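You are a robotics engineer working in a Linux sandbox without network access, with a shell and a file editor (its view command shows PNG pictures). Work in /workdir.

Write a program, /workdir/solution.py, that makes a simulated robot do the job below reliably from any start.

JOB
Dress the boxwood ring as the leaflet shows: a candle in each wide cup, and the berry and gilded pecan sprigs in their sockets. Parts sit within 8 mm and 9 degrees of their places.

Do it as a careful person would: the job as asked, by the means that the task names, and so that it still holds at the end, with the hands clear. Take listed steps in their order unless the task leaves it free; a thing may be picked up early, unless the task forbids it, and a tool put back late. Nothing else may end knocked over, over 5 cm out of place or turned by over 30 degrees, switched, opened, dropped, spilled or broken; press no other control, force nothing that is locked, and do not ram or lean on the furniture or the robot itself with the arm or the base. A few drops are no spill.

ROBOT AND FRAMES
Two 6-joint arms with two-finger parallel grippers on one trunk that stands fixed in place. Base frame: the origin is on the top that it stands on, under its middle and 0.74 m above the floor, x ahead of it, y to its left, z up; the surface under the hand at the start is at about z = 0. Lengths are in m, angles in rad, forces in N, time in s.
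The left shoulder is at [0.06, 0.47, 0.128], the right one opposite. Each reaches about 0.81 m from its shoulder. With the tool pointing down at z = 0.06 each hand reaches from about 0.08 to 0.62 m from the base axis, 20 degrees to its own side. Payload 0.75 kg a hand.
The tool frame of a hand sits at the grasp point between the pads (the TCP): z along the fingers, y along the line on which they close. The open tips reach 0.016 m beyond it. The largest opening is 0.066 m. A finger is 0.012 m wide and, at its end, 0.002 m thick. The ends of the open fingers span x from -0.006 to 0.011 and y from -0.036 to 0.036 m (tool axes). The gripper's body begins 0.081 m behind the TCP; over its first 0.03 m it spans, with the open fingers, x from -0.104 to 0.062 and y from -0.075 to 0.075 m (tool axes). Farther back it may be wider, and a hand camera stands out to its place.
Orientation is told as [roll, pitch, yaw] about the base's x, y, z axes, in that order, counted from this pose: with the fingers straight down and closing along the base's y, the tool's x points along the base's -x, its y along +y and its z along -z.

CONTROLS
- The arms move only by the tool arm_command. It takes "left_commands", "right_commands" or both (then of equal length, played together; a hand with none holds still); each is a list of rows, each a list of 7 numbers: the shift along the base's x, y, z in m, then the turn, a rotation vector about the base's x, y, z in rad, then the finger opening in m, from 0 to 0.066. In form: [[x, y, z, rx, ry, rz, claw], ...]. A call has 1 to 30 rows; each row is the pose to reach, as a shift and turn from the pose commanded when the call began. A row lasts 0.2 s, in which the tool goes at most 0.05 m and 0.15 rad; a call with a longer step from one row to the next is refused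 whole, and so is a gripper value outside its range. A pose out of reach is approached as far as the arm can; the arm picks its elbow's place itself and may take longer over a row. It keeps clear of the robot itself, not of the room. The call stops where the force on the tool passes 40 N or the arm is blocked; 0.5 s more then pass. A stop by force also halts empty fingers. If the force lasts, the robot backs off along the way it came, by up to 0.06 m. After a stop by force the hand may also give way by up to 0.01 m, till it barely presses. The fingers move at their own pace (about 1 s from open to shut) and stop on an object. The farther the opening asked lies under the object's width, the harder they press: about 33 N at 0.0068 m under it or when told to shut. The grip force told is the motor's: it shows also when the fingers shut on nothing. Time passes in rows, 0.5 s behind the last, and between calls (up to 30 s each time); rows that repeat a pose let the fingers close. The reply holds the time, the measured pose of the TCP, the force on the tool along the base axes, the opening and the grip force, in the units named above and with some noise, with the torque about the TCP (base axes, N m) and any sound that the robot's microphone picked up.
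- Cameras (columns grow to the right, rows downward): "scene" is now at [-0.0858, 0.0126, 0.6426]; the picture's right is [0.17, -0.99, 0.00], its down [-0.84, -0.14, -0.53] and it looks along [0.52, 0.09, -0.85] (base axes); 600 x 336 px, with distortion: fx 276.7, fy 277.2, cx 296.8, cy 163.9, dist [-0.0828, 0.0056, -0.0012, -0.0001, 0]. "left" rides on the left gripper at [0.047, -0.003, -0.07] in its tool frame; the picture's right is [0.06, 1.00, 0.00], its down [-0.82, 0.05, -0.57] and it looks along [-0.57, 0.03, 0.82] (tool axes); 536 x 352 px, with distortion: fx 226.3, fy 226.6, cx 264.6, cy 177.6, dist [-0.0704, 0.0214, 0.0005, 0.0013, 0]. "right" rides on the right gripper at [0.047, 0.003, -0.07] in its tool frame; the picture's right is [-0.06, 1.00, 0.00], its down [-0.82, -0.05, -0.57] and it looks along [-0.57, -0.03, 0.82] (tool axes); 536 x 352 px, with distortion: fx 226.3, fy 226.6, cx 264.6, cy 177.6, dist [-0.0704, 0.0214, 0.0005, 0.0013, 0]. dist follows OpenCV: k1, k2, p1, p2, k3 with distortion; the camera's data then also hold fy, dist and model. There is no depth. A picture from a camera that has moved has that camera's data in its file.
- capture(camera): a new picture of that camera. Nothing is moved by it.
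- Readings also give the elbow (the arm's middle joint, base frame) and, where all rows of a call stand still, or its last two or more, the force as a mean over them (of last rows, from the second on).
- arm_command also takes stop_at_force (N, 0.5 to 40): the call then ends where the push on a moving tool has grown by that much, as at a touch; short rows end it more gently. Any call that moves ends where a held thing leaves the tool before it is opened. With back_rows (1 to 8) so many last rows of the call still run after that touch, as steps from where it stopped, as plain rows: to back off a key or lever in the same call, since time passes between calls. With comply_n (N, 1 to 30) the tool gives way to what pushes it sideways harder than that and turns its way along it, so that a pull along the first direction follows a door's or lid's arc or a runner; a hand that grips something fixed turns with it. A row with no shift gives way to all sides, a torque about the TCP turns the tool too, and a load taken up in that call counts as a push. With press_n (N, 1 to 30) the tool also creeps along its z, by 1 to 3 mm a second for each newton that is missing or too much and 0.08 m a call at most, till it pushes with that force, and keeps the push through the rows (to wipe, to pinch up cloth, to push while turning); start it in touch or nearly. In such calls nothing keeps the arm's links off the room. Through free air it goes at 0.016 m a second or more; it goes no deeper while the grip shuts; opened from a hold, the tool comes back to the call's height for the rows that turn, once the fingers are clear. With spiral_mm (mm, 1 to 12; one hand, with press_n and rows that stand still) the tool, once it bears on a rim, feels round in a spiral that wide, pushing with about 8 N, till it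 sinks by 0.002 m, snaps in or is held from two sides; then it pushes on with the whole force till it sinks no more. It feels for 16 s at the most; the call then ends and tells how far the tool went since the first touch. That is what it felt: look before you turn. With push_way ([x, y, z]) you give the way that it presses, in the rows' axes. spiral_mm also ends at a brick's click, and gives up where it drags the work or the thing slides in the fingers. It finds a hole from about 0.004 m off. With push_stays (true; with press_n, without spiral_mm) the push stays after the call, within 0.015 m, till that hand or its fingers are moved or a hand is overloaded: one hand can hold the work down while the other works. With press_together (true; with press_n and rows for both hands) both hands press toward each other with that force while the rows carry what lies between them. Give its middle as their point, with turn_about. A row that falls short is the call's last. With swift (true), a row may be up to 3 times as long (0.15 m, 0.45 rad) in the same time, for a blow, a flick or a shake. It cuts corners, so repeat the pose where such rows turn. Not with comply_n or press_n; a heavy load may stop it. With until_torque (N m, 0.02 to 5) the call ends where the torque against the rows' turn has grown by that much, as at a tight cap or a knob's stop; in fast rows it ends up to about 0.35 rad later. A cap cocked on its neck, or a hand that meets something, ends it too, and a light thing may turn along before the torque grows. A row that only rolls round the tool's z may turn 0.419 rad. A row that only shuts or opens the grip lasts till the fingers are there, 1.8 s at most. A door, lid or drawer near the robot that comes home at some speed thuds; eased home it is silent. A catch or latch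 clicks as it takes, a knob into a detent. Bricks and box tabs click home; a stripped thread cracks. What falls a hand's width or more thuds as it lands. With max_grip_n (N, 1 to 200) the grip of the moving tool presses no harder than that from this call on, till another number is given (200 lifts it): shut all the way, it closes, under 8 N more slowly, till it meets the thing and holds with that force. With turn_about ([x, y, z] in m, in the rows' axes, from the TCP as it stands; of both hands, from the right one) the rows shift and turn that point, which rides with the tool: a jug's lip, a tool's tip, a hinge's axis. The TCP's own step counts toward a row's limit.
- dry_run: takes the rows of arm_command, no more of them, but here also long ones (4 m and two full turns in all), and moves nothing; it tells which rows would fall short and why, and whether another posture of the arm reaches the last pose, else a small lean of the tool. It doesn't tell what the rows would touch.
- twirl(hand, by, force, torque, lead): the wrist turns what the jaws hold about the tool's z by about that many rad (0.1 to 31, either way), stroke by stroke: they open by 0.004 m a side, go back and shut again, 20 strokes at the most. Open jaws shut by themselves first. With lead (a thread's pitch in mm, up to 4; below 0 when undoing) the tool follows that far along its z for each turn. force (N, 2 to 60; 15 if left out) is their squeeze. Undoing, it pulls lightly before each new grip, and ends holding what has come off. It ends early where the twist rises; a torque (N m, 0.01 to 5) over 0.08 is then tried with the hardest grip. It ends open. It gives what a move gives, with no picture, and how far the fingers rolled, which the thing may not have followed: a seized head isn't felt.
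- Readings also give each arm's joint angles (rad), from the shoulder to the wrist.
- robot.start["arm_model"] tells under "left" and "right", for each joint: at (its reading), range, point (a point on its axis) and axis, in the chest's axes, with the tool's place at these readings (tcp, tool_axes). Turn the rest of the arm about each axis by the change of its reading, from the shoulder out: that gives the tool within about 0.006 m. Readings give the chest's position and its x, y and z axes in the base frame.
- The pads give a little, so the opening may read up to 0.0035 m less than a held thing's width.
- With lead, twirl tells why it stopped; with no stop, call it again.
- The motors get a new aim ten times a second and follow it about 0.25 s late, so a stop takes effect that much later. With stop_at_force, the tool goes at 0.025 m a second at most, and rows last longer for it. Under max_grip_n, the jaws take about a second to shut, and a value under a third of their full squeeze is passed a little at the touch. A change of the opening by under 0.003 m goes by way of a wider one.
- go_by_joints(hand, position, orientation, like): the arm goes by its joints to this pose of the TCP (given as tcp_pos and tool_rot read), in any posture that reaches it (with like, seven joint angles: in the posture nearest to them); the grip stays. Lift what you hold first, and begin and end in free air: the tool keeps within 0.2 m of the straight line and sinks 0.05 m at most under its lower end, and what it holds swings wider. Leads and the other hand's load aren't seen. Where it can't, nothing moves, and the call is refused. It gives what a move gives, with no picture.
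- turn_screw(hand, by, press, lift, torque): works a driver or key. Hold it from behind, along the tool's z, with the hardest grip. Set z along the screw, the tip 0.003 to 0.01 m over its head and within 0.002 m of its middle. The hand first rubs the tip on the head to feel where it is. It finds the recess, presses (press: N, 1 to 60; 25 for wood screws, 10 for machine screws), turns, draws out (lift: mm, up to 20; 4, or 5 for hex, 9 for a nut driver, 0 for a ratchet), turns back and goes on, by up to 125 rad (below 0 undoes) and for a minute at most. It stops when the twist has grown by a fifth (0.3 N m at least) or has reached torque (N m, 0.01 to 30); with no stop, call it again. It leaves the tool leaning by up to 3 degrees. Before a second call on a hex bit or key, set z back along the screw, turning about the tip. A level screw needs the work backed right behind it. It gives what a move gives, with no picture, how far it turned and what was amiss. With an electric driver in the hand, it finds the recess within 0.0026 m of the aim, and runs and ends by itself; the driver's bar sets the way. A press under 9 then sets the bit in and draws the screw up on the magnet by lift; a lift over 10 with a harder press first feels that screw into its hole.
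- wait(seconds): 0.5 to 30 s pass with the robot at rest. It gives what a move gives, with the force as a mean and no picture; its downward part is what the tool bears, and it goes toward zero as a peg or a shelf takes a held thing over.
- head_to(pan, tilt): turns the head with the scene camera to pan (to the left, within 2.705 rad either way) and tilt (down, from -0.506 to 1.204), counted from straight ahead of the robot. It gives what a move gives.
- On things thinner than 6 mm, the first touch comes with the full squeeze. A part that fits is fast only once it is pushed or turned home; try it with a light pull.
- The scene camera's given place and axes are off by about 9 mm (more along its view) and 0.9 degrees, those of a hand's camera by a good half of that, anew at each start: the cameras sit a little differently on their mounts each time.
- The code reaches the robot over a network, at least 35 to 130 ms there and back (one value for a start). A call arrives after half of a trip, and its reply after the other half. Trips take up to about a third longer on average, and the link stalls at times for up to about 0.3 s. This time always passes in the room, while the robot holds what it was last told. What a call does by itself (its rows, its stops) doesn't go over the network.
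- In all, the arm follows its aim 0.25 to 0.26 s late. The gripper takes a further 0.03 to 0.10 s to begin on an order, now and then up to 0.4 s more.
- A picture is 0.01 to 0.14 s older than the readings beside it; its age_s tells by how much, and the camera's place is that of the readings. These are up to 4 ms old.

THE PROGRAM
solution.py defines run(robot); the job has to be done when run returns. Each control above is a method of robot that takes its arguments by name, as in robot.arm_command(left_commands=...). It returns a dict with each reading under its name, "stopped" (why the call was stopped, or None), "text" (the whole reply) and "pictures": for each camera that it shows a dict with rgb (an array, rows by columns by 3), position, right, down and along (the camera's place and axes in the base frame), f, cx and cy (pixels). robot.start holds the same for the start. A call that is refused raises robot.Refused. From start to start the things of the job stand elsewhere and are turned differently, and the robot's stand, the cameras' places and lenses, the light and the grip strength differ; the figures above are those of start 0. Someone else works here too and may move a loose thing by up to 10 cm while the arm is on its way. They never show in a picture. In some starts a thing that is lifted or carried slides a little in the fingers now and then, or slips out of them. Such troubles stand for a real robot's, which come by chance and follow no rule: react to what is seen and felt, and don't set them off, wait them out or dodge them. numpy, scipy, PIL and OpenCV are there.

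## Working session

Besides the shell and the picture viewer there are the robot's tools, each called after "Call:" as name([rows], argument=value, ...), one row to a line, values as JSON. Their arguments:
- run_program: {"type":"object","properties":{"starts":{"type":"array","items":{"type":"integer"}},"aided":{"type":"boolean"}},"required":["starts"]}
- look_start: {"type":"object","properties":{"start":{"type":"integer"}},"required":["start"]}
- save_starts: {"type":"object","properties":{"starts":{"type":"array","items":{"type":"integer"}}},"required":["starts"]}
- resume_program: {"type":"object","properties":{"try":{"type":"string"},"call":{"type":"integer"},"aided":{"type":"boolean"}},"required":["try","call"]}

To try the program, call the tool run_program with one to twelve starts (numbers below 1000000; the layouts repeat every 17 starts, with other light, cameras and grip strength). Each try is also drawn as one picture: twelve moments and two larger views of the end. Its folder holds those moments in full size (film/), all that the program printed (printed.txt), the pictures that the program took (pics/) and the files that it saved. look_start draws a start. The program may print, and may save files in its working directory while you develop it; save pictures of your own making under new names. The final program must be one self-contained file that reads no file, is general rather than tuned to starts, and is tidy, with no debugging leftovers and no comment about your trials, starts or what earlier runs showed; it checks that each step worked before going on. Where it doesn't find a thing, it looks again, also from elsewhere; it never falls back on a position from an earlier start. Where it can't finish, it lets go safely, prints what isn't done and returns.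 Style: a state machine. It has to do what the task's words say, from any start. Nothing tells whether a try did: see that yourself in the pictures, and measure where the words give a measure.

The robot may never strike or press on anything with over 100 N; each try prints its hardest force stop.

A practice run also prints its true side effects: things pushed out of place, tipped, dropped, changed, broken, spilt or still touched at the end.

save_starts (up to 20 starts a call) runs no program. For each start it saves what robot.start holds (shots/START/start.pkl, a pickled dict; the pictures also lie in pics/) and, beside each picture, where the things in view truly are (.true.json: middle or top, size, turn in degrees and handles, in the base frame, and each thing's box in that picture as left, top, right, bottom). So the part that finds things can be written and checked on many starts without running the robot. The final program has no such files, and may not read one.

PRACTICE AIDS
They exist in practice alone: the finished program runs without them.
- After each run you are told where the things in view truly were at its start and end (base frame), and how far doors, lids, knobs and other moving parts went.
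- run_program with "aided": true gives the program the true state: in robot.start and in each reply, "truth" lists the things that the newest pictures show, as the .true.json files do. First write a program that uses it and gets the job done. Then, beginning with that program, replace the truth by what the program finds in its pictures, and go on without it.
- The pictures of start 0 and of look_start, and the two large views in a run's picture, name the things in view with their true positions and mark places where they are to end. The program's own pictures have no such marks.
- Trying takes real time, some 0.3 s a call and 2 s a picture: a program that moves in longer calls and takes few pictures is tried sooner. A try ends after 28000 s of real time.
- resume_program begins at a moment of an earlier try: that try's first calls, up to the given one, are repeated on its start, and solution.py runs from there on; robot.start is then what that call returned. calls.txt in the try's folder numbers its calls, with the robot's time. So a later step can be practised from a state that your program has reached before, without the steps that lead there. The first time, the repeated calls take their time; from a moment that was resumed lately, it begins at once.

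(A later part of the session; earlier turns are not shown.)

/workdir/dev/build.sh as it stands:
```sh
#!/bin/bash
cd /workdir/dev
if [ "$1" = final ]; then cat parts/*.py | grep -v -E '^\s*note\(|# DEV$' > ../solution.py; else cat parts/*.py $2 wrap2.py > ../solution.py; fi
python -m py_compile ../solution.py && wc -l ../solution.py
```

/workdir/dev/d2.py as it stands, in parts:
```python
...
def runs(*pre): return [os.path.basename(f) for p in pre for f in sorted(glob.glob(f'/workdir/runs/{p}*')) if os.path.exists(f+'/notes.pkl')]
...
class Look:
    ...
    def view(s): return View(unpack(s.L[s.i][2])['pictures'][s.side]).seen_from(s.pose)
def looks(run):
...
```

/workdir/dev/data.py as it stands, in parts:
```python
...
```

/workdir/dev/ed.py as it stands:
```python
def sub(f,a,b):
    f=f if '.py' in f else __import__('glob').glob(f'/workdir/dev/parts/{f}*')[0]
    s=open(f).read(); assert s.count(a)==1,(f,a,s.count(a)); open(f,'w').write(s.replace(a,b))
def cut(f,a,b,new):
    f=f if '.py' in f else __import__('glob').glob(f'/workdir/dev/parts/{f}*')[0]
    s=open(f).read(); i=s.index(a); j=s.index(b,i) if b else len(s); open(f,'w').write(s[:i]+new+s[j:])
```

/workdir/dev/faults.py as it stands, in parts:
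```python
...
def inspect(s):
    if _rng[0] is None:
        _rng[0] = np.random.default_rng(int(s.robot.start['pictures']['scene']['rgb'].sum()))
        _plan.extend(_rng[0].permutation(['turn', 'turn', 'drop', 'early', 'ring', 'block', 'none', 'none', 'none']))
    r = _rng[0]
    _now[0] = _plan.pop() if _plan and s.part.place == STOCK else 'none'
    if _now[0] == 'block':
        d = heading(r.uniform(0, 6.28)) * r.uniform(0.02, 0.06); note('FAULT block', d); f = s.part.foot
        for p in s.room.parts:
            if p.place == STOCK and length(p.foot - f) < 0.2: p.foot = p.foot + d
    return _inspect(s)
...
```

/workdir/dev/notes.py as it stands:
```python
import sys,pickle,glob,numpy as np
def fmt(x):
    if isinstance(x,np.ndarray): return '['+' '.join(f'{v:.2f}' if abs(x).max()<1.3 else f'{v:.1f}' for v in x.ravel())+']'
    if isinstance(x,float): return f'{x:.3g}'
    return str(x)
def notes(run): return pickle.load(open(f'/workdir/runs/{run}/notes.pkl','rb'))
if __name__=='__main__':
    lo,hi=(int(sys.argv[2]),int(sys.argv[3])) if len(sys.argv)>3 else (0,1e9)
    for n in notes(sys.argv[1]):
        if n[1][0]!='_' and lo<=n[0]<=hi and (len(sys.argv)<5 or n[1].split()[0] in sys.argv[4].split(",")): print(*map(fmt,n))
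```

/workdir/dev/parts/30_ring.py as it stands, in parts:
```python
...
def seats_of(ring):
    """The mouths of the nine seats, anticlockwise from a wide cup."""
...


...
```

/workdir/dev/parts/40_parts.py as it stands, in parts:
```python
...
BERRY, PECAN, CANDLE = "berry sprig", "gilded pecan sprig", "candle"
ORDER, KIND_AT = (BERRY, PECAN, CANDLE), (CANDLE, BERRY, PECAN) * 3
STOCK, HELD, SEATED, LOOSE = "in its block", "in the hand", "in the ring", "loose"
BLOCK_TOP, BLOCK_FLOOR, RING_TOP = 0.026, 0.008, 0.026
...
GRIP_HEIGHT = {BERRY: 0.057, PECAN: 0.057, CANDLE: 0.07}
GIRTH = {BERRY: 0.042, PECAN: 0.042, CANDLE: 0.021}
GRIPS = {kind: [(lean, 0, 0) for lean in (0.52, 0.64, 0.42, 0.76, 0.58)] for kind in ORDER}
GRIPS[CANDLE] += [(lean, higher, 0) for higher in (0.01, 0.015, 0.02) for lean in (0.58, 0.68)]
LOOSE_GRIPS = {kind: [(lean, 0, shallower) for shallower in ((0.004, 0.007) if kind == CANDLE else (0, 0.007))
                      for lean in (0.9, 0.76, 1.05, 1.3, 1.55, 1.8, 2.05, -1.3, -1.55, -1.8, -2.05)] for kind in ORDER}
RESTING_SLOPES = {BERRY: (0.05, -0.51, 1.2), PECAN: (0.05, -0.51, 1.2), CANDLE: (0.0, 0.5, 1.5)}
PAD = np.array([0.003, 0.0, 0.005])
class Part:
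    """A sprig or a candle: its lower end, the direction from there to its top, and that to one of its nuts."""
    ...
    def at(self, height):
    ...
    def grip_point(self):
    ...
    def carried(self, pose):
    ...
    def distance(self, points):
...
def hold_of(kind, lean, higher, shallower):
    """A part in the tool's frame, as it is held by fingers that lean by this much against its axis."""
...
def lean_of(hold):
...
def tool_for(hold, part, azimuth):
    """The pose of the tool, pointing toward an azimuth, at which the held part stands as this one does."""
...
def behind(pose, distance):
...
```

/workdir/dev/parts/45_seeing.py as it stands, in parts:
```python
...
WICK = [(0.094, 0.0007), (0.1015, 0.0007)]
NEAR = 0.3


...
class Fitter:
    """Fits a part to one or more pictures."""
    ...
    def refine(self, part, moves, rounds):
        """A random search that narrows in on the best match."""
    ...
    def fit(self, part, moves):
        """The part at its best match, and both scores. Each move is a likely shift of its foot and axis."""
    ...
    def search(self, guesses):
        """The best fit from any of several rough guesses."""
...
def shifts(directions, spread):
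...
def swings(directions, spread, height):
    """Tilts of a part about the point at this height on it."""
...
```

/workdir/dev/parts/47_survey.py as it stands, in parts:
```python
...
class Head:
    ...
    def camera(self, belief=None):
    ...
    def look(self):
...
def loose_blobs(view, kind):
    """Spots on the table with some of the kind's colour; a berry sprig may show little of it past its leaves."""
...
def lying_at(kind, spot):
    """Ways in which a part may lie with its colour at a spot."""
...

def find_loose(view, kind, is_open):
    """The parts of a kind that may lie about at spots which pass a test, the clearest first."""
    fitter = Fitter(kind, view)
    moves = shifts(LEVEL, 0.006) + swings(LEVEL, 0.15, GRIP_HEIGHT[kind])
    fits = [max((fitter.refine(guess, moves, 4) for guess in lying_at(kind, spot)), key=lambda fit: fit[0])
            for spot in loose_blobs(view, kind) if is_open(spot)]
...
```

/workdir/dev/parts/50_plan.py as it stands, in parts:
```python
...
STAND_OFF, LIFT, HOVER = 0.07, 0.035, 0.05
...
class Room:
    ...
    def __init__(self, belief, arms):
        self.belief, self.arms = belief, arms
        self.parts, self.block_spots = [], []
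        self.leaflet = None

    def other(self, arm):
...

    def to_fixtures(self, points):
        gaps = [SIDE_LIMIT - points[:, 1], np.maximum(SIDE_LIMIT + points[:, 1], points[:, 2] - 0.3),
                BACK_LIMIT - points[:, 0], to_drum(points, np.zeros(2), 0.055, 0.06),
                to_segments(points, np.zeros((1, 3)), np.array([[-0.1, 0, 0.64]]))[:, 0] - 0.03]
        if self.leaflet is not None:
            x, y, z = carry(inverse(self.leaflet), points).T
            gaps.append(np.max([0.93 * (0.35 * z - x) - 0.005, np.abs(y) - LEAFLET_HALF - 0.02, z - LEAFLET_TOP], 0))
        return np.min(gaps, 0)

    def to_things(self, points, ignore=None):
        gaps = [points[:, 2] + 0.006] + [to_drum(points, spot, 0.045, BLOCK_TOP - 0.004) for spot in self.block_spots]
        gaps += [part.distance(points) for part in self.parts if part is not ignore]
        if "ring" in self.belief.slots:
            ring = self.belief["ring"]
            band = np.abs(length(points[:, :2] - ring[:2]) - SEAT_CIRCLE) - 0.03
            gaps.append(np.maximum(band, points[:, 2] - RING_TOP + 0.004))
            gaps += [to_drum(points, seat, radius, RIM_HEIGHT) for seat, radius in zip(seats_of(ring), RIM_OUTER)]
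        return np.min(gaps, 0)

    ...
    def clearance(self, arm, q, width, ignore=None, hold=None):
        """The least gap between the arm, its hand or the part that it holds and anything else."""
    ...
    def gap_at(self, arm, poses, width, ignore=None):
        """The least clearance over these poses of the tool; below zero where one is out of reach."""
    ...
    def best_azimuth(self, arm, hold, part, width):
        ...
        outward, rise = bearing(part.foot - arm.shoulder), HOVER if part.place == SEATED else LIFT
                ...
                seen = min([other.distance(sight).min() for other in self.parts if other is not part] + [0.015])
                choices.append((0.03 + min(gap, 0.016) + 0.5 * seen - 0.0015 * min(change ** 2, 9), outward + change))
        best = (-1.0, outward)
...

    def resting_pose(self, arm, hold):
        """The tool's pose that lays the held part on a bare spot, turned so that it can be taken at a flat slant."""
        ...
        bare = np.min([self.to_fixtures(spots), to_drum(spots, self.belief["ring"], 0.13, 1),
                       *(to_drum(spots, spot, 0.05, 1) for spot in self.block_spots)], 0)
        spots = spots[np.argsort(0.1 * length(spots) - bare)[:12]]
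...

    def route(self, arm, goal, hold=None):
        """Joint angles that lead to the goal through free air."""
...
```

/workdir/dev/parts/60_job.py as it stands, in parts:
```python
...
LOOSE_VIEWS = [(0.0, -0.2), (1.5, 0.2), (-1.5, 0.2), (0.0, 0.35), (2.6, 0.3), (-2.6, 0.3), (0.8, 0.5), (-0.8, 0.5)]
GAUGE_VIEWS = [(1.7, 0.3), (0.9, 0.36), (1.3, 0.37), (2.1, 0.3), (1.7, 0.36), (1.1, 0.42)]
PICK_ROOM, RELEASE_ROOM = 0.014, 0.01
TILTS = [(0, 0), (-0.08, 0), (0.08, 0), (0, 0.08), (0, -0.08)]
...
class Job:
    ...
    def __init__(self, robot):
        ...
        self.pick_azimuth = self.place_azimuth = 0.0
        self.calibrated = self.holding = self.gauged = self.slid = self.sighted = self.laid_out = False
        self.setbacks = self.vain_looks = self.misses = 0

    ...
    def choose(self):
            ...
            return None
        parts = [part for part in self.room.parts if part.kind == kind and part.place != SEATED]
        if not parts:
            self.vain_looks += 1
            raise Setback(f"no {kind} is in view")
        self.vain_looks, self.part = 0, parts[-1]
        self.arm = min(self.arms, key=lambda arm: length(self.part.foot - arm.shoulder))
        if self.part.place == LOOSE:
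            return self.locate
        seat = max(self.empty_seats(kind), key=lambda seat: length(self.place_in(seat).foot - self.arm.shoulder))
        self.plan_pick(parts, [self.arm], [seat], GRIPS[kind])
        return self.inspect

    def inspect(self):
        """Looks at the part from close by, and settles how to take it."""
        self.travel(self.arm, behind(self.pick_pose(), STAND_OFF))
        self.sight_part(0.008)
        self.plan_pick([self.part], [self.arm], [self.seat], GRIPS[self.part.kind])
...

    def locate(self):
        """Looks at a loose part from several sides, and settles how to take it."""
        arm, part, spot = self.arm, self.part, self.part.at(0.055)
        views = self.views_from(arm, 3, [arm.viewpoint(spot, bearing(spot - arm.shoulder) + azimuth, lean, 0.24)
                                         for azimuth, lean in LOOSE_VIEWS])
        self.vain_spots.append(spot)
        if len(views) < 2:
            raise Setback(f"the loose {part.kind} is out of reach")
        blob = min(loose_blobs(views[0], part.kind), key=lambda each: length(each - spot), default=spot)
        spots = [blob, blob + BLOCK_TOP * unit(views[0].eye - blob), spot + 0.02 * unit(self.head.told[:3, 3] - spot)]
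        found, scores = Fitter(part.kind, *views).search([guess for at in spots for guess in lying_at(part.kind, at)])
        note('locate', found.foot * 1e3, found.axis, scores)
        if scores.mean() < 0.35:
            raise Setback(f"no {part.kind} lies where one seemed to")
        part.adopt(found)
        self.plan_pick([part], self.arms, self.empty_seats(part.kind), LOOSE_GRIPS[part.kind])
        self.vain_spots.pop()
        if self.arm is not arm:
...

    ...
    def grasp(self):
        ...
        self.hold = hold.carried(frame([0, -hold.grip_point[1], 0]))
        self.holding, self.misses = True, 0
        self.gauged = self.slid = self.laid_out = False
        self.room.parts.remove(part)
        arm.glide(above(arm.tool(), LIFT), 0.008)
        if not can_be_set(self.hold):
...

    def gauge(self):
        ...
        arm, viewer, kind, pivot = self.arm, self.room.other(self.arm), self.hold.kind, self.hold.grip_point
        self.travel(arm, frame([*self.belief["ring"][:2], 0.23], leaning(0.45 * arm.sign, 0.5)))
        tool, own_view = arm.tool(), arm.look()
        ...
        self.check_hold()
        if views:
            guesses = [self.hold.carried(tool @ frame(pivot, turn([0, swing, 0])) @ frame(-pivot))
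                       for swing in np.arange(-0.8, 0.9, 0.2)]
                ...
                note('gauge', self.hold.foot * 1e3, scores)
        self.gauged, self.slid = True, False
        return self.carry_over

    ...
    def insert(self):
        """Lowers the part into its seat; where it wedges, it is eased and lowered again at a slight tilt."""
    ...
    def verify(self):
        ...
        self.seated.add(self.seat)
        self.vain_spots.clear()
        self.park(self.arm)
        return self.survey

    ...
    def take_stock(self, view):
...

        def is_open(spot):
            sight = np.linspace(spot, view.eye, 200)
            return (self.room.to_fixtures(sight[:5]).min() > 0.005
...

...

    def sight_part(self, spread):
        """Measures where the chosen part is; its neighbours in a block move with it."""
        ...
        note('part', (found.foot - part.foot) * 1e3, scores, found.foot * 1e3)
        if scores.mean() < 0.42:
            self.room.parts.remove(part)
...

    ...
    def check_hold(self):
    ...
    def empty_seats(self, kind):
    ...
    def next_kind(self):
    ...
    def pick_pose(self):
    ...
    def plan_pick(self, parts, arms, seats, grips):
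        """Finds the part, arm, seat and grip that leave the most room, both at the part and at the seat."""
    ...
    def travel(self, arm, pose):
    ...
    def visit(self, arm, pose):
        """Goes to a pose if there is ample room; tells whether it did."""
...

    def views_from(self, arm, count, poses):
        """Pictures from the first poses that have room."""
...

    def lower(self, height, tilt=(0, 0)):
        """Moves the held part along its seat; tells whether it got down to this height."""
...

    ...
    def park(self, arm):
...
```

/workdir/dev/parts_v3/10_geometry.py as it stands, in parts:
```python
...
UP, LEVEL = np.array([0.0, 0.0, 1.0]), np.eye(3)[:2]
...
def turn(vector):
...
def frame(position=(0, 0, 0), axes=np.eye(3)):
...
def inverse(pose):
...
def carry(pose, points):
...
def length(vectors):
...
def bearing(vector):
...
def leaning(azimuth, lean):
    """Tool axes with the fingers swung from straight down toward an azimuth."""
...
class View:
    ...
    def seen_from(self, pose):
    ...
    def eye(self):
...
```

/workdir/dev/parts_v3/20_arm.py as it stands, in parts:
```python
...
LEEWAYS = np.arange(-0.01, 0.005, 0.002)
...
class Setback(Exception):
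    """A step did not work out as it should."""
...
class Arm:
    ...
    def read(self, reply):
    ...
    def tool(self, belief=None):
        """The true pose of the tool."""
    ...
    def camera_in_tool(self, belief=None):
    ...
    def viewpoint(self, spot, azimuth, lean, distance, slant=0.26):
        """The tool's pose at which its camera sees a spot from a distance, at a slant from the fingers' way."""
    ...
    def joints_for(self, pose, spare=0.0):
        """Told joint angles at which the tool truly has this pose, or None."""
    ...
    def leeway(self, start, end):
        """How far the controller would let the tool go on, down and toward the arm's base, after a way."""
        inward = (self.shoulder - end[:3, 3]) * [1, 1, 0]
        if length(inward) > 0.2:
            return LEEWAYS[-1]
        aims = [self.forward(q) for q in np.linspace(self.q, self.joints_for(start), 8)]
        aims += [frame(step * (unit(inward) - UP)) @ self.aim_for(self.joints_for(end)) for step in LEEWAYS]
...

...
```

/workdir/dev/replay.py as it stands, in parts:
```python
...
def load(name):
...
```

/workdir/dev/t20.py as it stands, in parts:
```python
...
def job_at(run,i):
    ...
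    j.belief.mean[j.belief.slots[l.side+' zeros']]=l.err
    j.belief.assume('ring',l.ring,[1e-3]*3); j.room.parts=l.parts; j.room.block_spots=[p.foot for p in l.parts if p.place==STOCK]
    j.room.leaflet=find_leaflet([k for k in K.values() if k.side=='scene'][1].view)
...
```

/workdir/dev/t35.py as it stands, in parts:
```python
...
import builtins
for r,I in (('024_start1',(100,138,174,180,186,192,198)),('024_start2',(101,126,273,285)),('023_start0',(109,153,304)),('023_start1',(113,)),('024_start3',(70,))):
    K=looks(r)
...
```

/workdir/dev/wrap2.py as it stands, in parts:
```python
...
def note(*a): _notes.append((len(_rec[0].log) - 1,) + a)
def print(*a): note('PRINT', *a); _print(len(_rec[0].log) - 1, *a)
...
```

View /workdir/v/a.png

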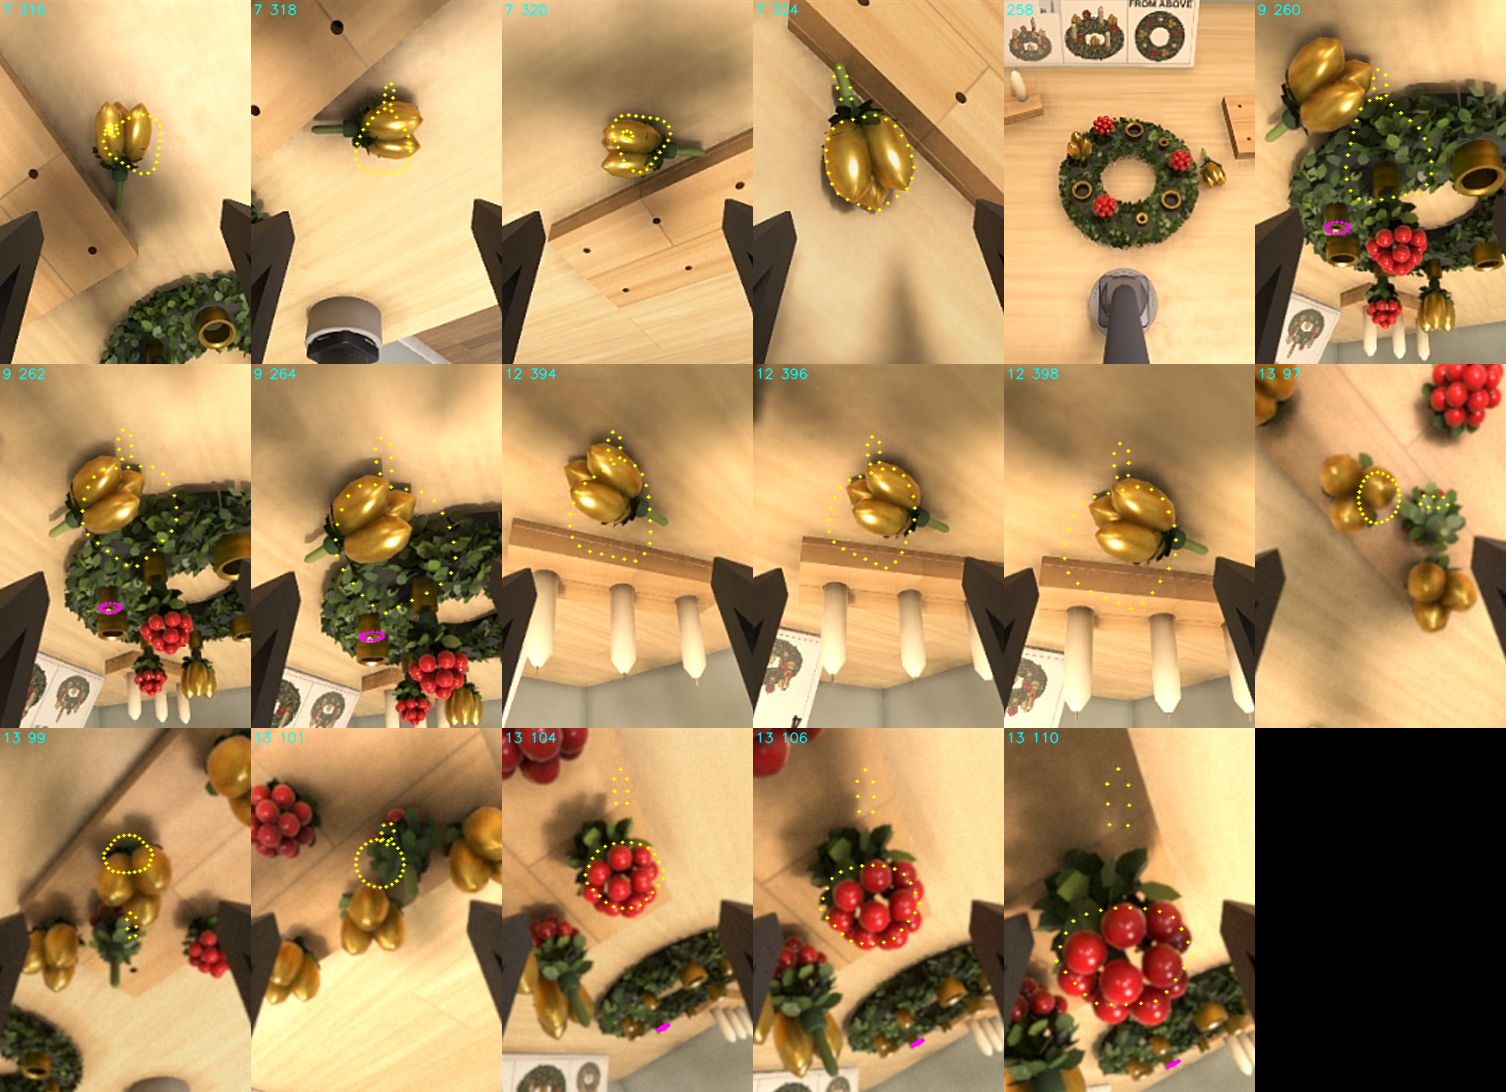

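```bash
cd /workdir/dev; T=FAULT,gauge,lay,ver,PRINT; for s in 4 5 7 8 9 11 12 13; do python notes.py 025_start$s 0 999 $T | grep -A4 'FAULT turn' | grep -v '^--' | cut -c1-100 | sed "s/^/$s: /"; done;  python notes.py 025_start8 455 482 FAULT,gauge,hold,mouth,lookouts,plan; python notes.py 025_start8 366 392 locate,plan,part; python - <<'E'
from d2 import *
L=load('025_start7'); print(L[325][2]['text'][:330])
L=load('025_start8')
for i in range(386,394): r=L[i][2]; print(i,L[i][0],r.get('right_tcp_pos'),r.get('right_ft_force'),r.get('right_width'))
E
```

```text
4: 88 FAULT turn b [45.6 0.5 49.6] 0.771
4: 97 gauge [50.3 -2.2 52.0] [-0.71 -0.01 -0.70] 0.789 [0.61 0.59] 1
4: 97 gauge [47.8 -0.1 49.9] [0.79 0.73]
4: 113 ver 4 [-4.0 -0.7 -0.4] [0.89 0.89]
4: 148 ver 7 [-0.71 -0.71 0.24] [0.90 0.90]
4: 528 FAULT turn g [11.3 0.6 65.0] 0.141
4: 537 gauge [27.1 -13.1 70.5] [-0.27 0.09 -0.96] 0.271 [0.70 0.80] 1
4: 537 gauge [18.3 -5.3 65.8] [0.11 0.87]
4: 550 ver 8 [-3.3 -0.9 0.9] [0.95 0.95]
4: 550 PRINT retake
5: 248 FAULT turn g [15.8 1.0 62.3] 0.227
5: 259 gauge [12.7 0.7 61.6] [-0.24 -0.03 -0.97] 0.241 [0.40 0.60] 2
5: 259 gauge [14.1 0.5 67.1] [0.41 0.87]
5: 276 ver 2 [-0.59 -0.46 -0.50] [1.09 1.09]
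5: 276 PRINT retake
5: 469 FAULT turn c [27.6 -0.4 70.5] 0.361
5: 480 gauge [26.2 -0.6 72.4] [-0.36 0.01 -0.93] 0.366 [0.49 0.50] 2
5: 480 gauge [28.2 -0.8 71.9] [0.66 0.68]
5: 493 ver 6 [-0.1 -2.0 -2.3] [0.66 0.71]
5: 525 ver 0 [2.7 -2.1 -2.4] [0.62 0.70]
7: 52 FAULT turn b [20.4 -0.6 60.9] 0.301
7: 63 gauge [26.3 0.4 63.2] [-0.31 -0.02 -0.95] 0.314 [0.68 0.62] 2
7: 63 gauge [21.6 -0.6 63.7] [0.28 0.78]
7: 76 ver 4 [-1.9 -0.8 -1.7] [0.87 0.87]
7: 76 PRINT retake
7: 529 FAULT turn c [11.5 0.5 73.0] 0.127
7: 540 gauge [11.2 0.0 73.8] [-0.12 -0.01 -0.99] 0.125 [0.51 0.54] 2
7: 540 gauge [10.9 0.6 73.8] [0.55 0.63]
7: 557 ver 6 [1.7 -1.3 -2.4] [0.61 0.73]
7: 578 FAULT drop [0.34 0.13 0.21]
8: 194 FAULT turn b [17.6 -0.2 58.5] 0.262
8: 205 gauge [16.7 0.7 57.6] [-0.24 -0.03 -0.97] 0.241 [0.66 0.56] 2
8: 205 gauge [16.1 0.0 61.2] [0.40 0.74]
8: 218 ver 7 [-1.8 2.7 -0.6] [0.85 0.85]
8: 253 gauge [33.3 -2.9 53.5] [-0.56 0.06 -0.83] 0.591 [0.62 0.68] 2
8: 570 FAULT turn c [49.7 -0.2 64.1] 0.674
8: 593 gauge [48.8 0.9 64.5] [-0.61 0.04 -0.79] 0.659 [0.49 0.48] 2
8: 593 gauge [48.2 -1.7 64.5] [0.47 0.49]
8: 611 ver 6 [0.3 -4.5 -3.3] [0.62 0.69]
8: 653 ver 3 [1.4 -2.5 -2.7] [0.67 0.72]
9: 175 FAULT turn g [41.1 -0.4 49.7] 0.704
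9: 184 gauge [47.5 -8.8 50.6] [-0.60 0.02 -0.80] 0.646 [0.62 0.71] 1
9: 184 gauge [38.0 -2.2 50.8] [0.65 0.83]
9: 204 ver 2 [1.8 1.8 1.2] [0.88 0.88]
9: 223 FAULT drop [0.31 -0.11 0.17]
11: 254 FAULT turn g [14.2 -0.4 60.8] 0.205
11: 263 gauge [27.3 -11.8 63.9] [-0.30 0.06 -0.95] 0.306 [0.75 0.80] 1
11: 263 gauge [21.6 -4.8 63.5] [0.20 0.71]
11: 305 PRINT insert: the gilded pecan sprig does not go into its seat
11: 318 gauge [32.5 -13.5 64.0] [-0.32 0.06 -0.94] 0.328 [0.74 0.80] 1
11: 419 FAULT turn g [39.4 0.3 45.3] 0.744
11: 428 gauge [48.0 -3.0 47.1] [-0.69 -0.05 -0.72] 0.767 [0.68 0.80] 1
11: 428 gauge [40.2 3.1 45.4] [0.79 0.88]
11: 445 ver 8 [2.7 -1.1 0.1] [0.86 0.86]
11: 451 FAULT block [-0.03 -0.01 0.00]
12: 265 FAULT turn g [17.6 1.0 64.8] 0.217
12: 274 gauge [28.0 -7.4 69.6] [-0.23 0.08 -0.97] 0.228 [0.70 0.76] 1
12: 274 gauge [15.1 -5.4 65.6] [0.10 0.93]
12: 291 ver 2 [-4.9 -8.1 -3.5] [0.31 0.31]
12: 291 PRINT verify: the gilded pecan sprig does not stand in its seat
12: 309 FAULT turn g [18.6 -0.2 62.5] 0.269
12: 318 gauge [33.5 -9.5 67.8] [-0.25 0.06 -0.97] 0.257 [0.72 0.79] 1
12: 318 gauge [23.8 -7.0 67.8] [0.11 0.60]
12: 354 ver 2 [-0.1 -4.2 -1.5] [0.23 0.23]
12: 354 PRINT verify: the gilded pecan sprig does not stand in its seat
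458 hold [-1.16 -0.72 -1.24] [0.88 -0.47] [0.40 0.40] [0.60 0.67]
458 FAULT ring [-0.06 -0.01 0.26]
458 lookouts 5
460 hold [-2.2 -2.1 -1.1] [1.7 -0.6] [0.12 0.11] [0.35 0.37]
460 mouth [7.9 14.9 0.0] 0.08302147
462 hold [-1.7 -5.5 -0.6] [2.3 2.3] [0.12 0.13] [0.33 0.34]
462 mouth [24.7 -11.7 0.0] 0.01590623
464 hold [-2.3 -2.5 -2.0] [3.0 -0.4] [0.10 0.10] [0.30 0.30]
464 mouth [-5.4 7.9 0.0] 0.02589973
478 gauge [61.2 0.6 34.8] [-0.94 0.04 -0.34] 1.22 [0.44 0.41] 2
478 gauge [59.2 -1.7 33.2] [0.36 0.39]
372 locate [445.4 -340.0 16.5] [-0.76 0.64 0.06] [0.60 0.90]
372 plan right 5 19.9 1.05 60.8 [105.4]
374 part [1.07 0.73 0.18] [0.76 1.00] [446.5 -339.3 16.7]
377 part [-0.42 -0.00 0.32] [0.76 1.00] [446.1 -339.3 17.0]
384 part [-0.28 -0.20 -0.05] [0.73 0.92] [445.8 -339.5 16.9]
time_s: 518.8
left_tcp_pos: [0.3716, 0.4394, 0.2439]
left_tool_rot: [0.063, -0.186, 0.004]
left_ft_force: [0.7, 0.5, -0.1]
left_wrist_torque: [-0.05, -0.05, 0.0]
left_width: 0.056
left_gripper_force: 0.0
left_joint angles: [0.155, -0.267, 0.0, 1.815, -0.093, 1.421, 0.171]
left_elbow: [0.0392, 0.4731, 0.4329]
right_tcp_pos: [0.16
386 arm_command [0.3881, -0.2937, 0.0283] [-15.3, -3.5, 18.1] 0.0552
387 arm_command [0.3881, -0.2939, 0.0283] [-15.1, -3.1, 19.8] 0.0552
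388 arm_command [0.388, -0.2939, 0.0283] [-17.1, -3.1, 22.5] 0.0552
389 arm_command [0.388, -0.294, 0.0282] [-19.4, -4.6, 20.9] 0.055
390 arm_command [0.388, -0.2939, 0.0283] [-19.6, -4.1, 21.4] 0.0552
391 arm_command [0.3898, -0.2962, 0.026] [4.9, 1.3, -0.8] 0.0458
392 arm_command [0.3904, -0.2948, 0.0285] [4.4, 2.8, 2.5] 0.0552
393 arm_command [0.3454, -0.2973, 0.085] [3.7, 2.6, -3.0] 0.0559
```

```bash
cd /workdir/dev; python - <<'E'
from d2 import *
L=load('025_start7'); print(L[325][2]['text'][300:])
# close-look scores of stock parts in nominal runs
out={}
for r in runs('017','018','019','020','021','022'):
    for i,l in looks(r).items():
        if 'part' in l.tags: out.setdefault(l.part.kind,[]).append(l.tags['part'][1].mean())
for k,v in out.items(): print(k,len(v),np.sort(v)[:10].round(2),np.median(v))
E
```

```text
, 0.4329]
right_tcp_pos: [0.1653, -0.2396, 0.0859]
right_tool_rot: [0.675, 0.726, -1.924]
right_ft_force: [-0.4, 4.7, -2.3]
right_wrist_torque: [0.01, 0.02, -0.15]
right_width: 0.056
right_gripper_force: 0.1
right_joint angles: [1.834, -0.225, 0.0, 2.674, -1.189, 1.059, -1.431]
right_elbow: [0.0621, -0.4782, 0.434]
right hand out of reach, approached as far as the arm can: row 1 (row 1: the arm would meet the robot's body; short by 0.008 m and 0.052 rad)
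right joints allow a turn about the tool's z of: [4.363, -1.571]
chest position: [0.0001, 0.0002, 0.1279]
chest axes: [[1.0, 0.0, 0.0], [0.0, 1.0, 0.0], [0.0, 0.0, 1.0]]
head pan, tilt: [0.0, 1.051]
berry sprig 264 [0.75 0.75 0.76 0.76 0.76 0.76 0.78 0.78 0.79 0.79] 0.8727589
gilded pecan sprig 264 [0.78 0.78 0.81 0.81 0.82 0.82 0.82 0.83 0.83 0.83] 0.996293763822393
candle 256 [0.53 0.54 0.56 0.57 0.59 0.59 0.59 0.59 0.59 0.6 ] 0.7553516245260944
```

```bash
cd /workdir/dev; cat > e10.py <<'E'
from ed import *
# parts
sub('40','''for lean in (0.9, 0.76, 1.05, 1.3, 1.55, 1.8, 2.05, -1.3, -1.55, -1.8, -2.05)] for kind in ORDER}''','''for lean in (0.9, 0.76, 1.05, *STEEP_LEANS, *-STEEP_LEANS)] for kind in ORDER}''')
sub('40','LOOSE_GRIPS = {','STEEP_LEANS = np.linspace(1.3, 2.3, 5)\nLOOSE_GRIPS = {')
sub('40','{BERRY: (0.05, -0.51, 1.2), PECAN: (0.05, -0.51, 1.2), CANDLE: (0.0, 0.5, 1.5)}','{BERRY: (0.05, -0.51, -1.2, 1.1), PECAN: (0.05, -0.51, -1.2, 1.1), CANDLE: (0.0, 0.5, 1.5)}')
# arm
sub('20','''        if length(inward) > 0.2:
            return LEEWAYS[-1]
''','')
# room
sub('50','self.parts, self.block_spots = [], []','self.parts, self.empty_holes, self.blocked = [], [], []')
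sub('50','''    def to_fixtures(self''','''    def holes(self):
        """The holes of the blocks, with a part in them or not."""
        return self.empty_holes + [part.foot for part in self.parts if part.place == STOCK]

    def is_unexplained(self, eye, spot, ignore=None):
        """Whether what an eye sees at a spot can be neither a fixture, a seat nor a known part."""
        sight = np.linspace(spot, eye, 200)
        return (self.to_fixtures(sight[:5]).min() > 0.005
                and length(sight[:, None] - seats_of(self.belief["ring"])).min() > 0.016
                and all(part.distance(sight).min() > 0 for part in self.parts if part is not ignore))

    def to_fixtures(self''')
sub('50','BLOCK_TOP - 0.004) for spot in self.block_spots]','BLOCK_TOP - 0.004) for spot in self.holes()]')
sub('50','0.05, 1) for spot in self.block_spots)','0.05, 1) for spot in self.holes())')
cut('50','''                choices.append((0.03''','''    def resting_pose''','''                failed = sum(length((pose - other) @ [0, 0, -0.15, 1]) < 0.025 for other in self.blocked)
                merit = 0.03 + min(gap, 0.016) + 0.5 * seen - 0.0015 * min(change ** 2, 9) - 0.015 * failed
                choices.append((merit, outward + change))
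        best = (-1.0, outward)
        for merit, azimuth in sorted(choices, reverse=True):
            pose = tool_for(hold, part, azimuth)
            if merit > best[0] and (part.place == LOOSE or length(pose[:2, 3] - arm.shoulder[:2]) < 0.2):
                merit += 2.5 * (arm.leeway(behind(pose, STAND_OFF), pose) - LEEWAYS[-1])
            best = max(best, (merit, azimuth))
        return best

''')
# job
cut('60','''        parts = [part for part in self.room.parts if part.kind == kind and part.place != SEATED]''','''        seat = max(self.empty_seats(kind)''','''        parts = [part for part in self.room.parts
                 if part.kind == kind and part.place != SEATED and not self.was_vain(part.at(0.055))]
        if not parts:
            self.vain_looks += 1
            if self.vain_looks % 3 == 0:
                self.vain_spots.clear()
            raise Setback(f"no {kind} that can be taken is in view")
        self.part, second_try, self.trying = parts[-1], self.trying, True
        self.arm = min(self.arms, key=lambda arm: length(self.part.foot - arm.shoulder))
        if self.part.place == LOOSE or second_try:
            return self.locate
''')
cut('60','''    def locate(self):''','''        self.vain_spots.pop()''','''    def locate(self):
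        """Looks at a loose or doubtful part from several sides, and settles how to take it."""
        arm, part, spot = self.arm, self.part, self.part.at(0.055)
        self.vain_spots.append(spot)
        views = self.views_from(arm, 3, [arm.viewpoint(spot, bearing(spot - arm.shoulder) + azimuth, lean, 0.24)
                                         for azimuth, lean in LOOSE_VIEWS])
        if len(views) < 2:
            raise Setback(f"the {part.kind} is out of reach")
        self.room.parts.remove(part)
        near = [blob for blob in loose_blobs(views[0], part.kind) if self.room.is_unexplained(views[0].eye, blob)]
        self.part = part = find_pose(views, part.kind, min(near, key=lambda blob: length(blob - spot), default=spot))
        if part is None or any(length(part.grip_point - other.grip_point) < 0.025 for other in self.room.parts):
            raise Setback("there is no part where one seemed to be")
        self.room.parts.append(part)
        grips = LOOSE_GRIPS if part.place == LOOSE else GRIPS
        self.plan_pick([part], [arm, self.room.other(arm)], self.empty_seats(part.kind), grips[part.kind])
''')
sub('60','self.part = part = find_pose','part = find_pose')
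sub('50','def is_unexplained(self, eye, spot, ignore=None):','def is_unexplained(self, eye, spot):')
sub('50',' > 0 for part in self.parts if part is not ignore))',' > 0 for part in self.parts))')
cut('60','''
        def is_open(spot):''','''    def sight_part''','''        self.room.parts, kind = parts, self.next_kind()
        if self.calibrated and lacking.get(kind):
            spots = [spot for spot in loose_blobs(view, kind)
                     if self.room.is_unexplained(view.eye, spot) and not self.was_vain(spot)]
            self.room.parts += find_loose(view, kind, spots)[:1]

    def was_vain(self, spot):
        return any(length(spot - vain) < 0.03 for vain in self.vain_spots)

''')
cut('47','def find_loose',None,'''def find_loose(view, kind, spots):
    """The parts of a kind that may lie about at these spots, the clearest first."""
    fitter = Fitter(kind, view)
    moves = shifts(LEVEL, 0.006) + swings(LEVEL, 0.15, GRIP_HEIGHT[kind])
    fits = [max((fitter.refine(guess, moves, 4) for guess in lying_at(kind, spot)), key=lambda fit: fit[0])
            for spot in spots]
    note('loose', *[x for fit in sorted(fits, key=lambda fit: -fit[0])[:4] for x in (float(fit[0]), fit[1].grip_point[:2])], len(fits))
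    return [part for merit, part in sorted(fits, key=lambda fit: -fit[0]) if merit > 0.12]


def find_pose(views, kind, spot):
    """The part that the first of these close views shows at a spot of the table, in a block or loose; or None."""
    fitter, upward = Fitter(kind, *views), (views[0].eye - spot) / (views[0].eye - spot)[2]
    low, middle, high = (spot + (height - spot[2]) * upward for height in (GIRTH[kind] / 2, 0.04, 0.063))
    loose, scores = fitter.search([guess for at in (low, middle, high) for guess in lying_at(kind, at)])
    standing, proof = fitter.fit(Part(kind, [*high[:2], BLOCK_FLOOR], STOCK), shifts(LEVEL, 0.008))
    note('locate', loose.foot * 1e3, loose.axis, scores, proof)
    if proof[1] > max(scores[1] - 0.08, STOCK_SCORE[kind]):
        return standing
    return loose if scores[0] > 0.33 and scores[1] > 0.15 else None

''')
sub('45','NEAR = 0.3','NEAR = 0.3\nSTOCK_SCORE = {BERRY: 0.6, PECAN: 0.6, CANDLE: 0.42}')
sub('60','        if scores.mean() < 0.42:','        if scores.mean() < (STOCK_SCORE[part.kind] if part.place == STOCK else 0.35):')
sub('60','''        self.calibrated = self.holding = self.gauged = self.slid = self.sighted = self.laid_out = False''','''        self.calibrated = self.trying = self.holding = self.laid_out = False
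        self.gauged = self.slid = self.sighted = False''')
sub('60','''        self.holding, self.misses = True, 0
        self.gauged = self.slid = self.laid_out = False
        self.room.parts.remove(part)
''','''        self.holding, self.misses, self.vain_looks = True, 0, 0
        self.trying = self.laid_out = self.gauged = self.slid = False
        self.room.parts.remove(part)
        if part.place == STOCK:
            self.room.empty_holes.append(part.foot)
''')
sub('60','''        self.travel(self.arm, behind(self.pick_pose(), STAND_OFF))
        for spread''','''        self.room.blocked.append(self.pick_pose())
        self.travel(self.arm, behind(self.pick_pose(), STAND_OFF))
        for spread''')
sub('60','''        self.room.parts.remove(part)
        if part.place == STOCK:''','''        self.room.blocked.pop()
        self.room.parts.remove(part)
        if part.place == STOCK:''')
sub('60','''frame([*self.belief["ring"][:2], 0.23], leaning''','''frame([0.31, 0, 0.23], leaning''')
sub('60','''        if views:
''','''        if len(views) == 2:
''')
sub('60','''        self.vain_spots.clear()
        self.park''','''        self.setbacks, self.vain_spots = 0, []
        self.park''')
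for f in ('50','60'):
    import glob
    p=glob.glob(f'parts/{f}*')[0]; s=open(p).read().replace('.blocked','.vain_grips'); open(p,'w').write(s)
sub('t20.py','; j.room.block_spots=[p.foot for p in l.parts if p.place==STOCK]','')
E
python e10.py && ./build.sh dev faults.py; cat > t32.py <<'E'
from t20 import *
ims=[]
find_pose.__globals__['note']=lambda *a: print('  ',*map(fmt,a))
for r,i in (('025_start13',101),('025_start13',195),('025_start7',320),('025_start7',593),('023_start1',119)):
    K=looks(r); I=list(K); i=min(k for k in I if k>=i and 'locate' in K[k].tags); n=I.index(i); l=K[i]; V=[]
    while K[I[n]].side!='scene': V.insert(0,K[I[n]].view); n-=1
    j,L=job_at(r,i); part=j.part; j.room.parts.remove(part); k=part.kind; spot=part.at(0.055); t0=time.time()
    near=[b for b in loose_blobs(V[0],k) if j.room.is_unexplained(V[0].eye,b)]
    t=min([t for t in l.truth if NAME.get(t['name'])==k],key=lambda t:length(t['centre']-spot)); print(r,i,t['centre'],t['tilt'],spot,len(near))
    f=find_pose(V,k,min(near,key=lambda b:length(b-spot),default=spot)); print(round(time.time()-t0))
for r in ('025_start12','025_start8','025_start3'.replace('025','024')):
  j,L=job_at(r,200)
  for arm in j.arms:
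    v=j.room.other(arm); pose=frame([0.31,0,0.23],leaning(0.45*arm.sign,0.5)); q=arm.q; arm.q=arm.joints_for(pose)
    spot=carry(pose,hold_of(BERRY,0.52,0,0).at(0.04))
    print([round(j.room.gap_at(v,[v.viewpoint(spot,a*v.sign,0.55,d,0.6)],0.066)*1e3) for a,d in GAUGE_VIEWS]); arm.q=q
E
python t32.py
```

```text
1712 ../solution.py
025_start13 101 [0.246, -0.265, 0.064] 180 [ 0.2663 -0.2916  0.0091] 0
   locate [259.8 -261.0 7.7] [0.15 -0.58 0.80] [0.34 -0.00] [0.01 0.01]
14
025_start13 195 [0.246, -0.262, 0.064] 180 [ 0.2622 -0.2787  0.0174] 0
   locate [278.7 -293.2 91.0] [-0.31 0.19 -0.93] [0.37 0.01] [0.04 0.04]
14
025_start7 320 [0.205, -0.194, 0.019] 87 [ 0.2027 -0.198   0.0199] 1
   locate [238.0 -159.6 14.3] [-0.55 -0.83 0.08] [0.55 0.93] [0.23 0.23]
52
025_start7 593 [0.411, 0.153, 0.011] 90 [0.4028 0.1577 0.0105] 11
   locate [371.5 167.1 12.1] [0.99 -0.15 -0.04] [0.78 0.74] [0.03 0.03]
14
023_start1 119 [0.252, -0.01, 0.029] 119 [0.2608 0.0038 0.021 ] 1
   locate [249.5 -45.0 48.5] [0.14 0.86 -0.49] [0.71 0.44] [0.08 0.08]
15
[46, -63, -32, 32, 42, -98]
[53, 67, 65, 32, 42, 39]
[46, -63, -31, 32, 42, -98]
[53, 68, 65, 32, 42, 39]
[46, -63, -31, 32, 42, -97]
[53, 68, 65, 32, 42, 38]
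```

```bash
cd /workdir/dev; cat > e11.py <<'E'
from ed import *
cut('60','''        self.travel(arm, frame([0.31, 0, 0.23]''','''        self.gauged, self.slid = True, False''','''        poses, views = [frame(SHOWING_SPOT, leaning(azimuth * arm.sign, 0.5)) for azimuth in (1.0, 0.45, -0.1)], []
        self.travel(arm, poses[0])
        self.travel(viewer, viewer.viewpoint(SHOWING_SPOT - 0.02 * UP, 1.8 * viewer.sign, 0.55, 0.31, 0.6))
        for pose in poses:
            self.travel(arm, pose)
            views.append(viewer.look().seen_from(inverse(arm.tool()) @ viewer.camera()))
        self.park(viewer)
        self.check_hold()
        found, scores = Fitter(kind, *views).search(
            [self.hold.carried(frame(pivot, turn([0, swing, 0])) @ frame(-pivot)) for swing in np.linspace(-1, 1, 11)])
        note('gauge', found.foot * 1e3, found.axis, lean_of(found), scores)
        if scores.mean() > 0.35:
            own_view = arm.look().seen_from(arm.camera_in_tool())
            self.hold = Fitter(kind, own_view).fit(found, shifts(np.eye(3), 0.003))[0]
            note('gauge', self.hold.foot * 1e3)
''')
cut('60','GAUGE_VIEWS =','PICK_ROOM, RELEASE','SHOWING_SPOT = np.array([0.31, 0.0, 0.23])\n')
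cut('60','    def views_from','    def lower(','')
cut('60','''        views = self.views_from(arm, 3''','''        if len(views) < 2''','''        poses = [arm.viewpoint(spot, bearing(spot - arm.shoulder) + side, lean, 0.24) for side, lean in LOOSE_VIEWS]
        views = list(itertools.islice((arm.look() for pose in poses if self.visit(arm, pose)), 3))
''')
sub('40','(0.05, -0.51, -1.2, 1.1), PECAN','(0.05, -0.51, 1.1), PECAN')
sub('faults.py',"['turn', 'turn', 'drop', 'early', 'ring', 'block', 'none', 'none', 'none']","['turn', 'turn', 'drop', 'early', 'block', 'none', 'none', 'none', 'none']")
E
python e11.py && ./build.sh dev faults.py; cat > t36.py <<'E'
from t20 import *
for r in ('025_start12','025_start8'):
  j,L=job_at(r,40+2*(r=='x')) if 0 else job_at(r,200)
  for a in j.arms: a.q=a.joints_for(frame([0.37, -0.44 * a.sign, 0.25], leaning(0, 0.2)))
  for arm in j.arms:
    v=j.room.other(arm); q,qv=arm.q,v.q; out=[]
    P=[frame(SHOWING_SPOT, leaning(azimuth * arm.sign, 0.5)) for azimuth in (1.0, 0.45, -0.1)]
    arm.q=arm.joints_for(P[0]); g=v.joints_for(v.viewpoint(SHOWING_SPOT - 0.02 * UP, 1.8 * v.sign, 0.55, 0.31, 0.6)); out.append(len(j.room.route(v,g))); v.q=g
    for p in P: g=arm.joints_for(p); out.append(len(j.room.route(arm,g))); arm.q=g; out.append((round(j.room.clearance(arm,g,0.04)*1e3),round(j.room.clearance(v,v.q,0.06)*1e3)))
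    print(out,v.q.round(2),len(j.room.route(v,qv))); arm.q,v.q=q,qv
E
python t36.py
```

```text
1707 ../solution.py
[1, 1, (24, 46), 2, (28, 46), 1, (6, 46)] [ 0.48  0.03  1.39  0.53  1.57 -1.28] 1
[1, 1, (18, 45), 2, (22, 45), 1, (2, 45)] [ 0.47  0.03  1.38  0.57  1.57 -1.27] 1
[1, 1, (24, 46), 2, (29, 46), 1, (7, 46)] [ 0.48  0.03  1.39  0.53  1.57 -1.28] 1
[1, 1, (19, 45), 2, (23, 45), 1, (1, 45)] [ 0.49  0.03  1.39  0.54  1.55 -1.23] 1
```

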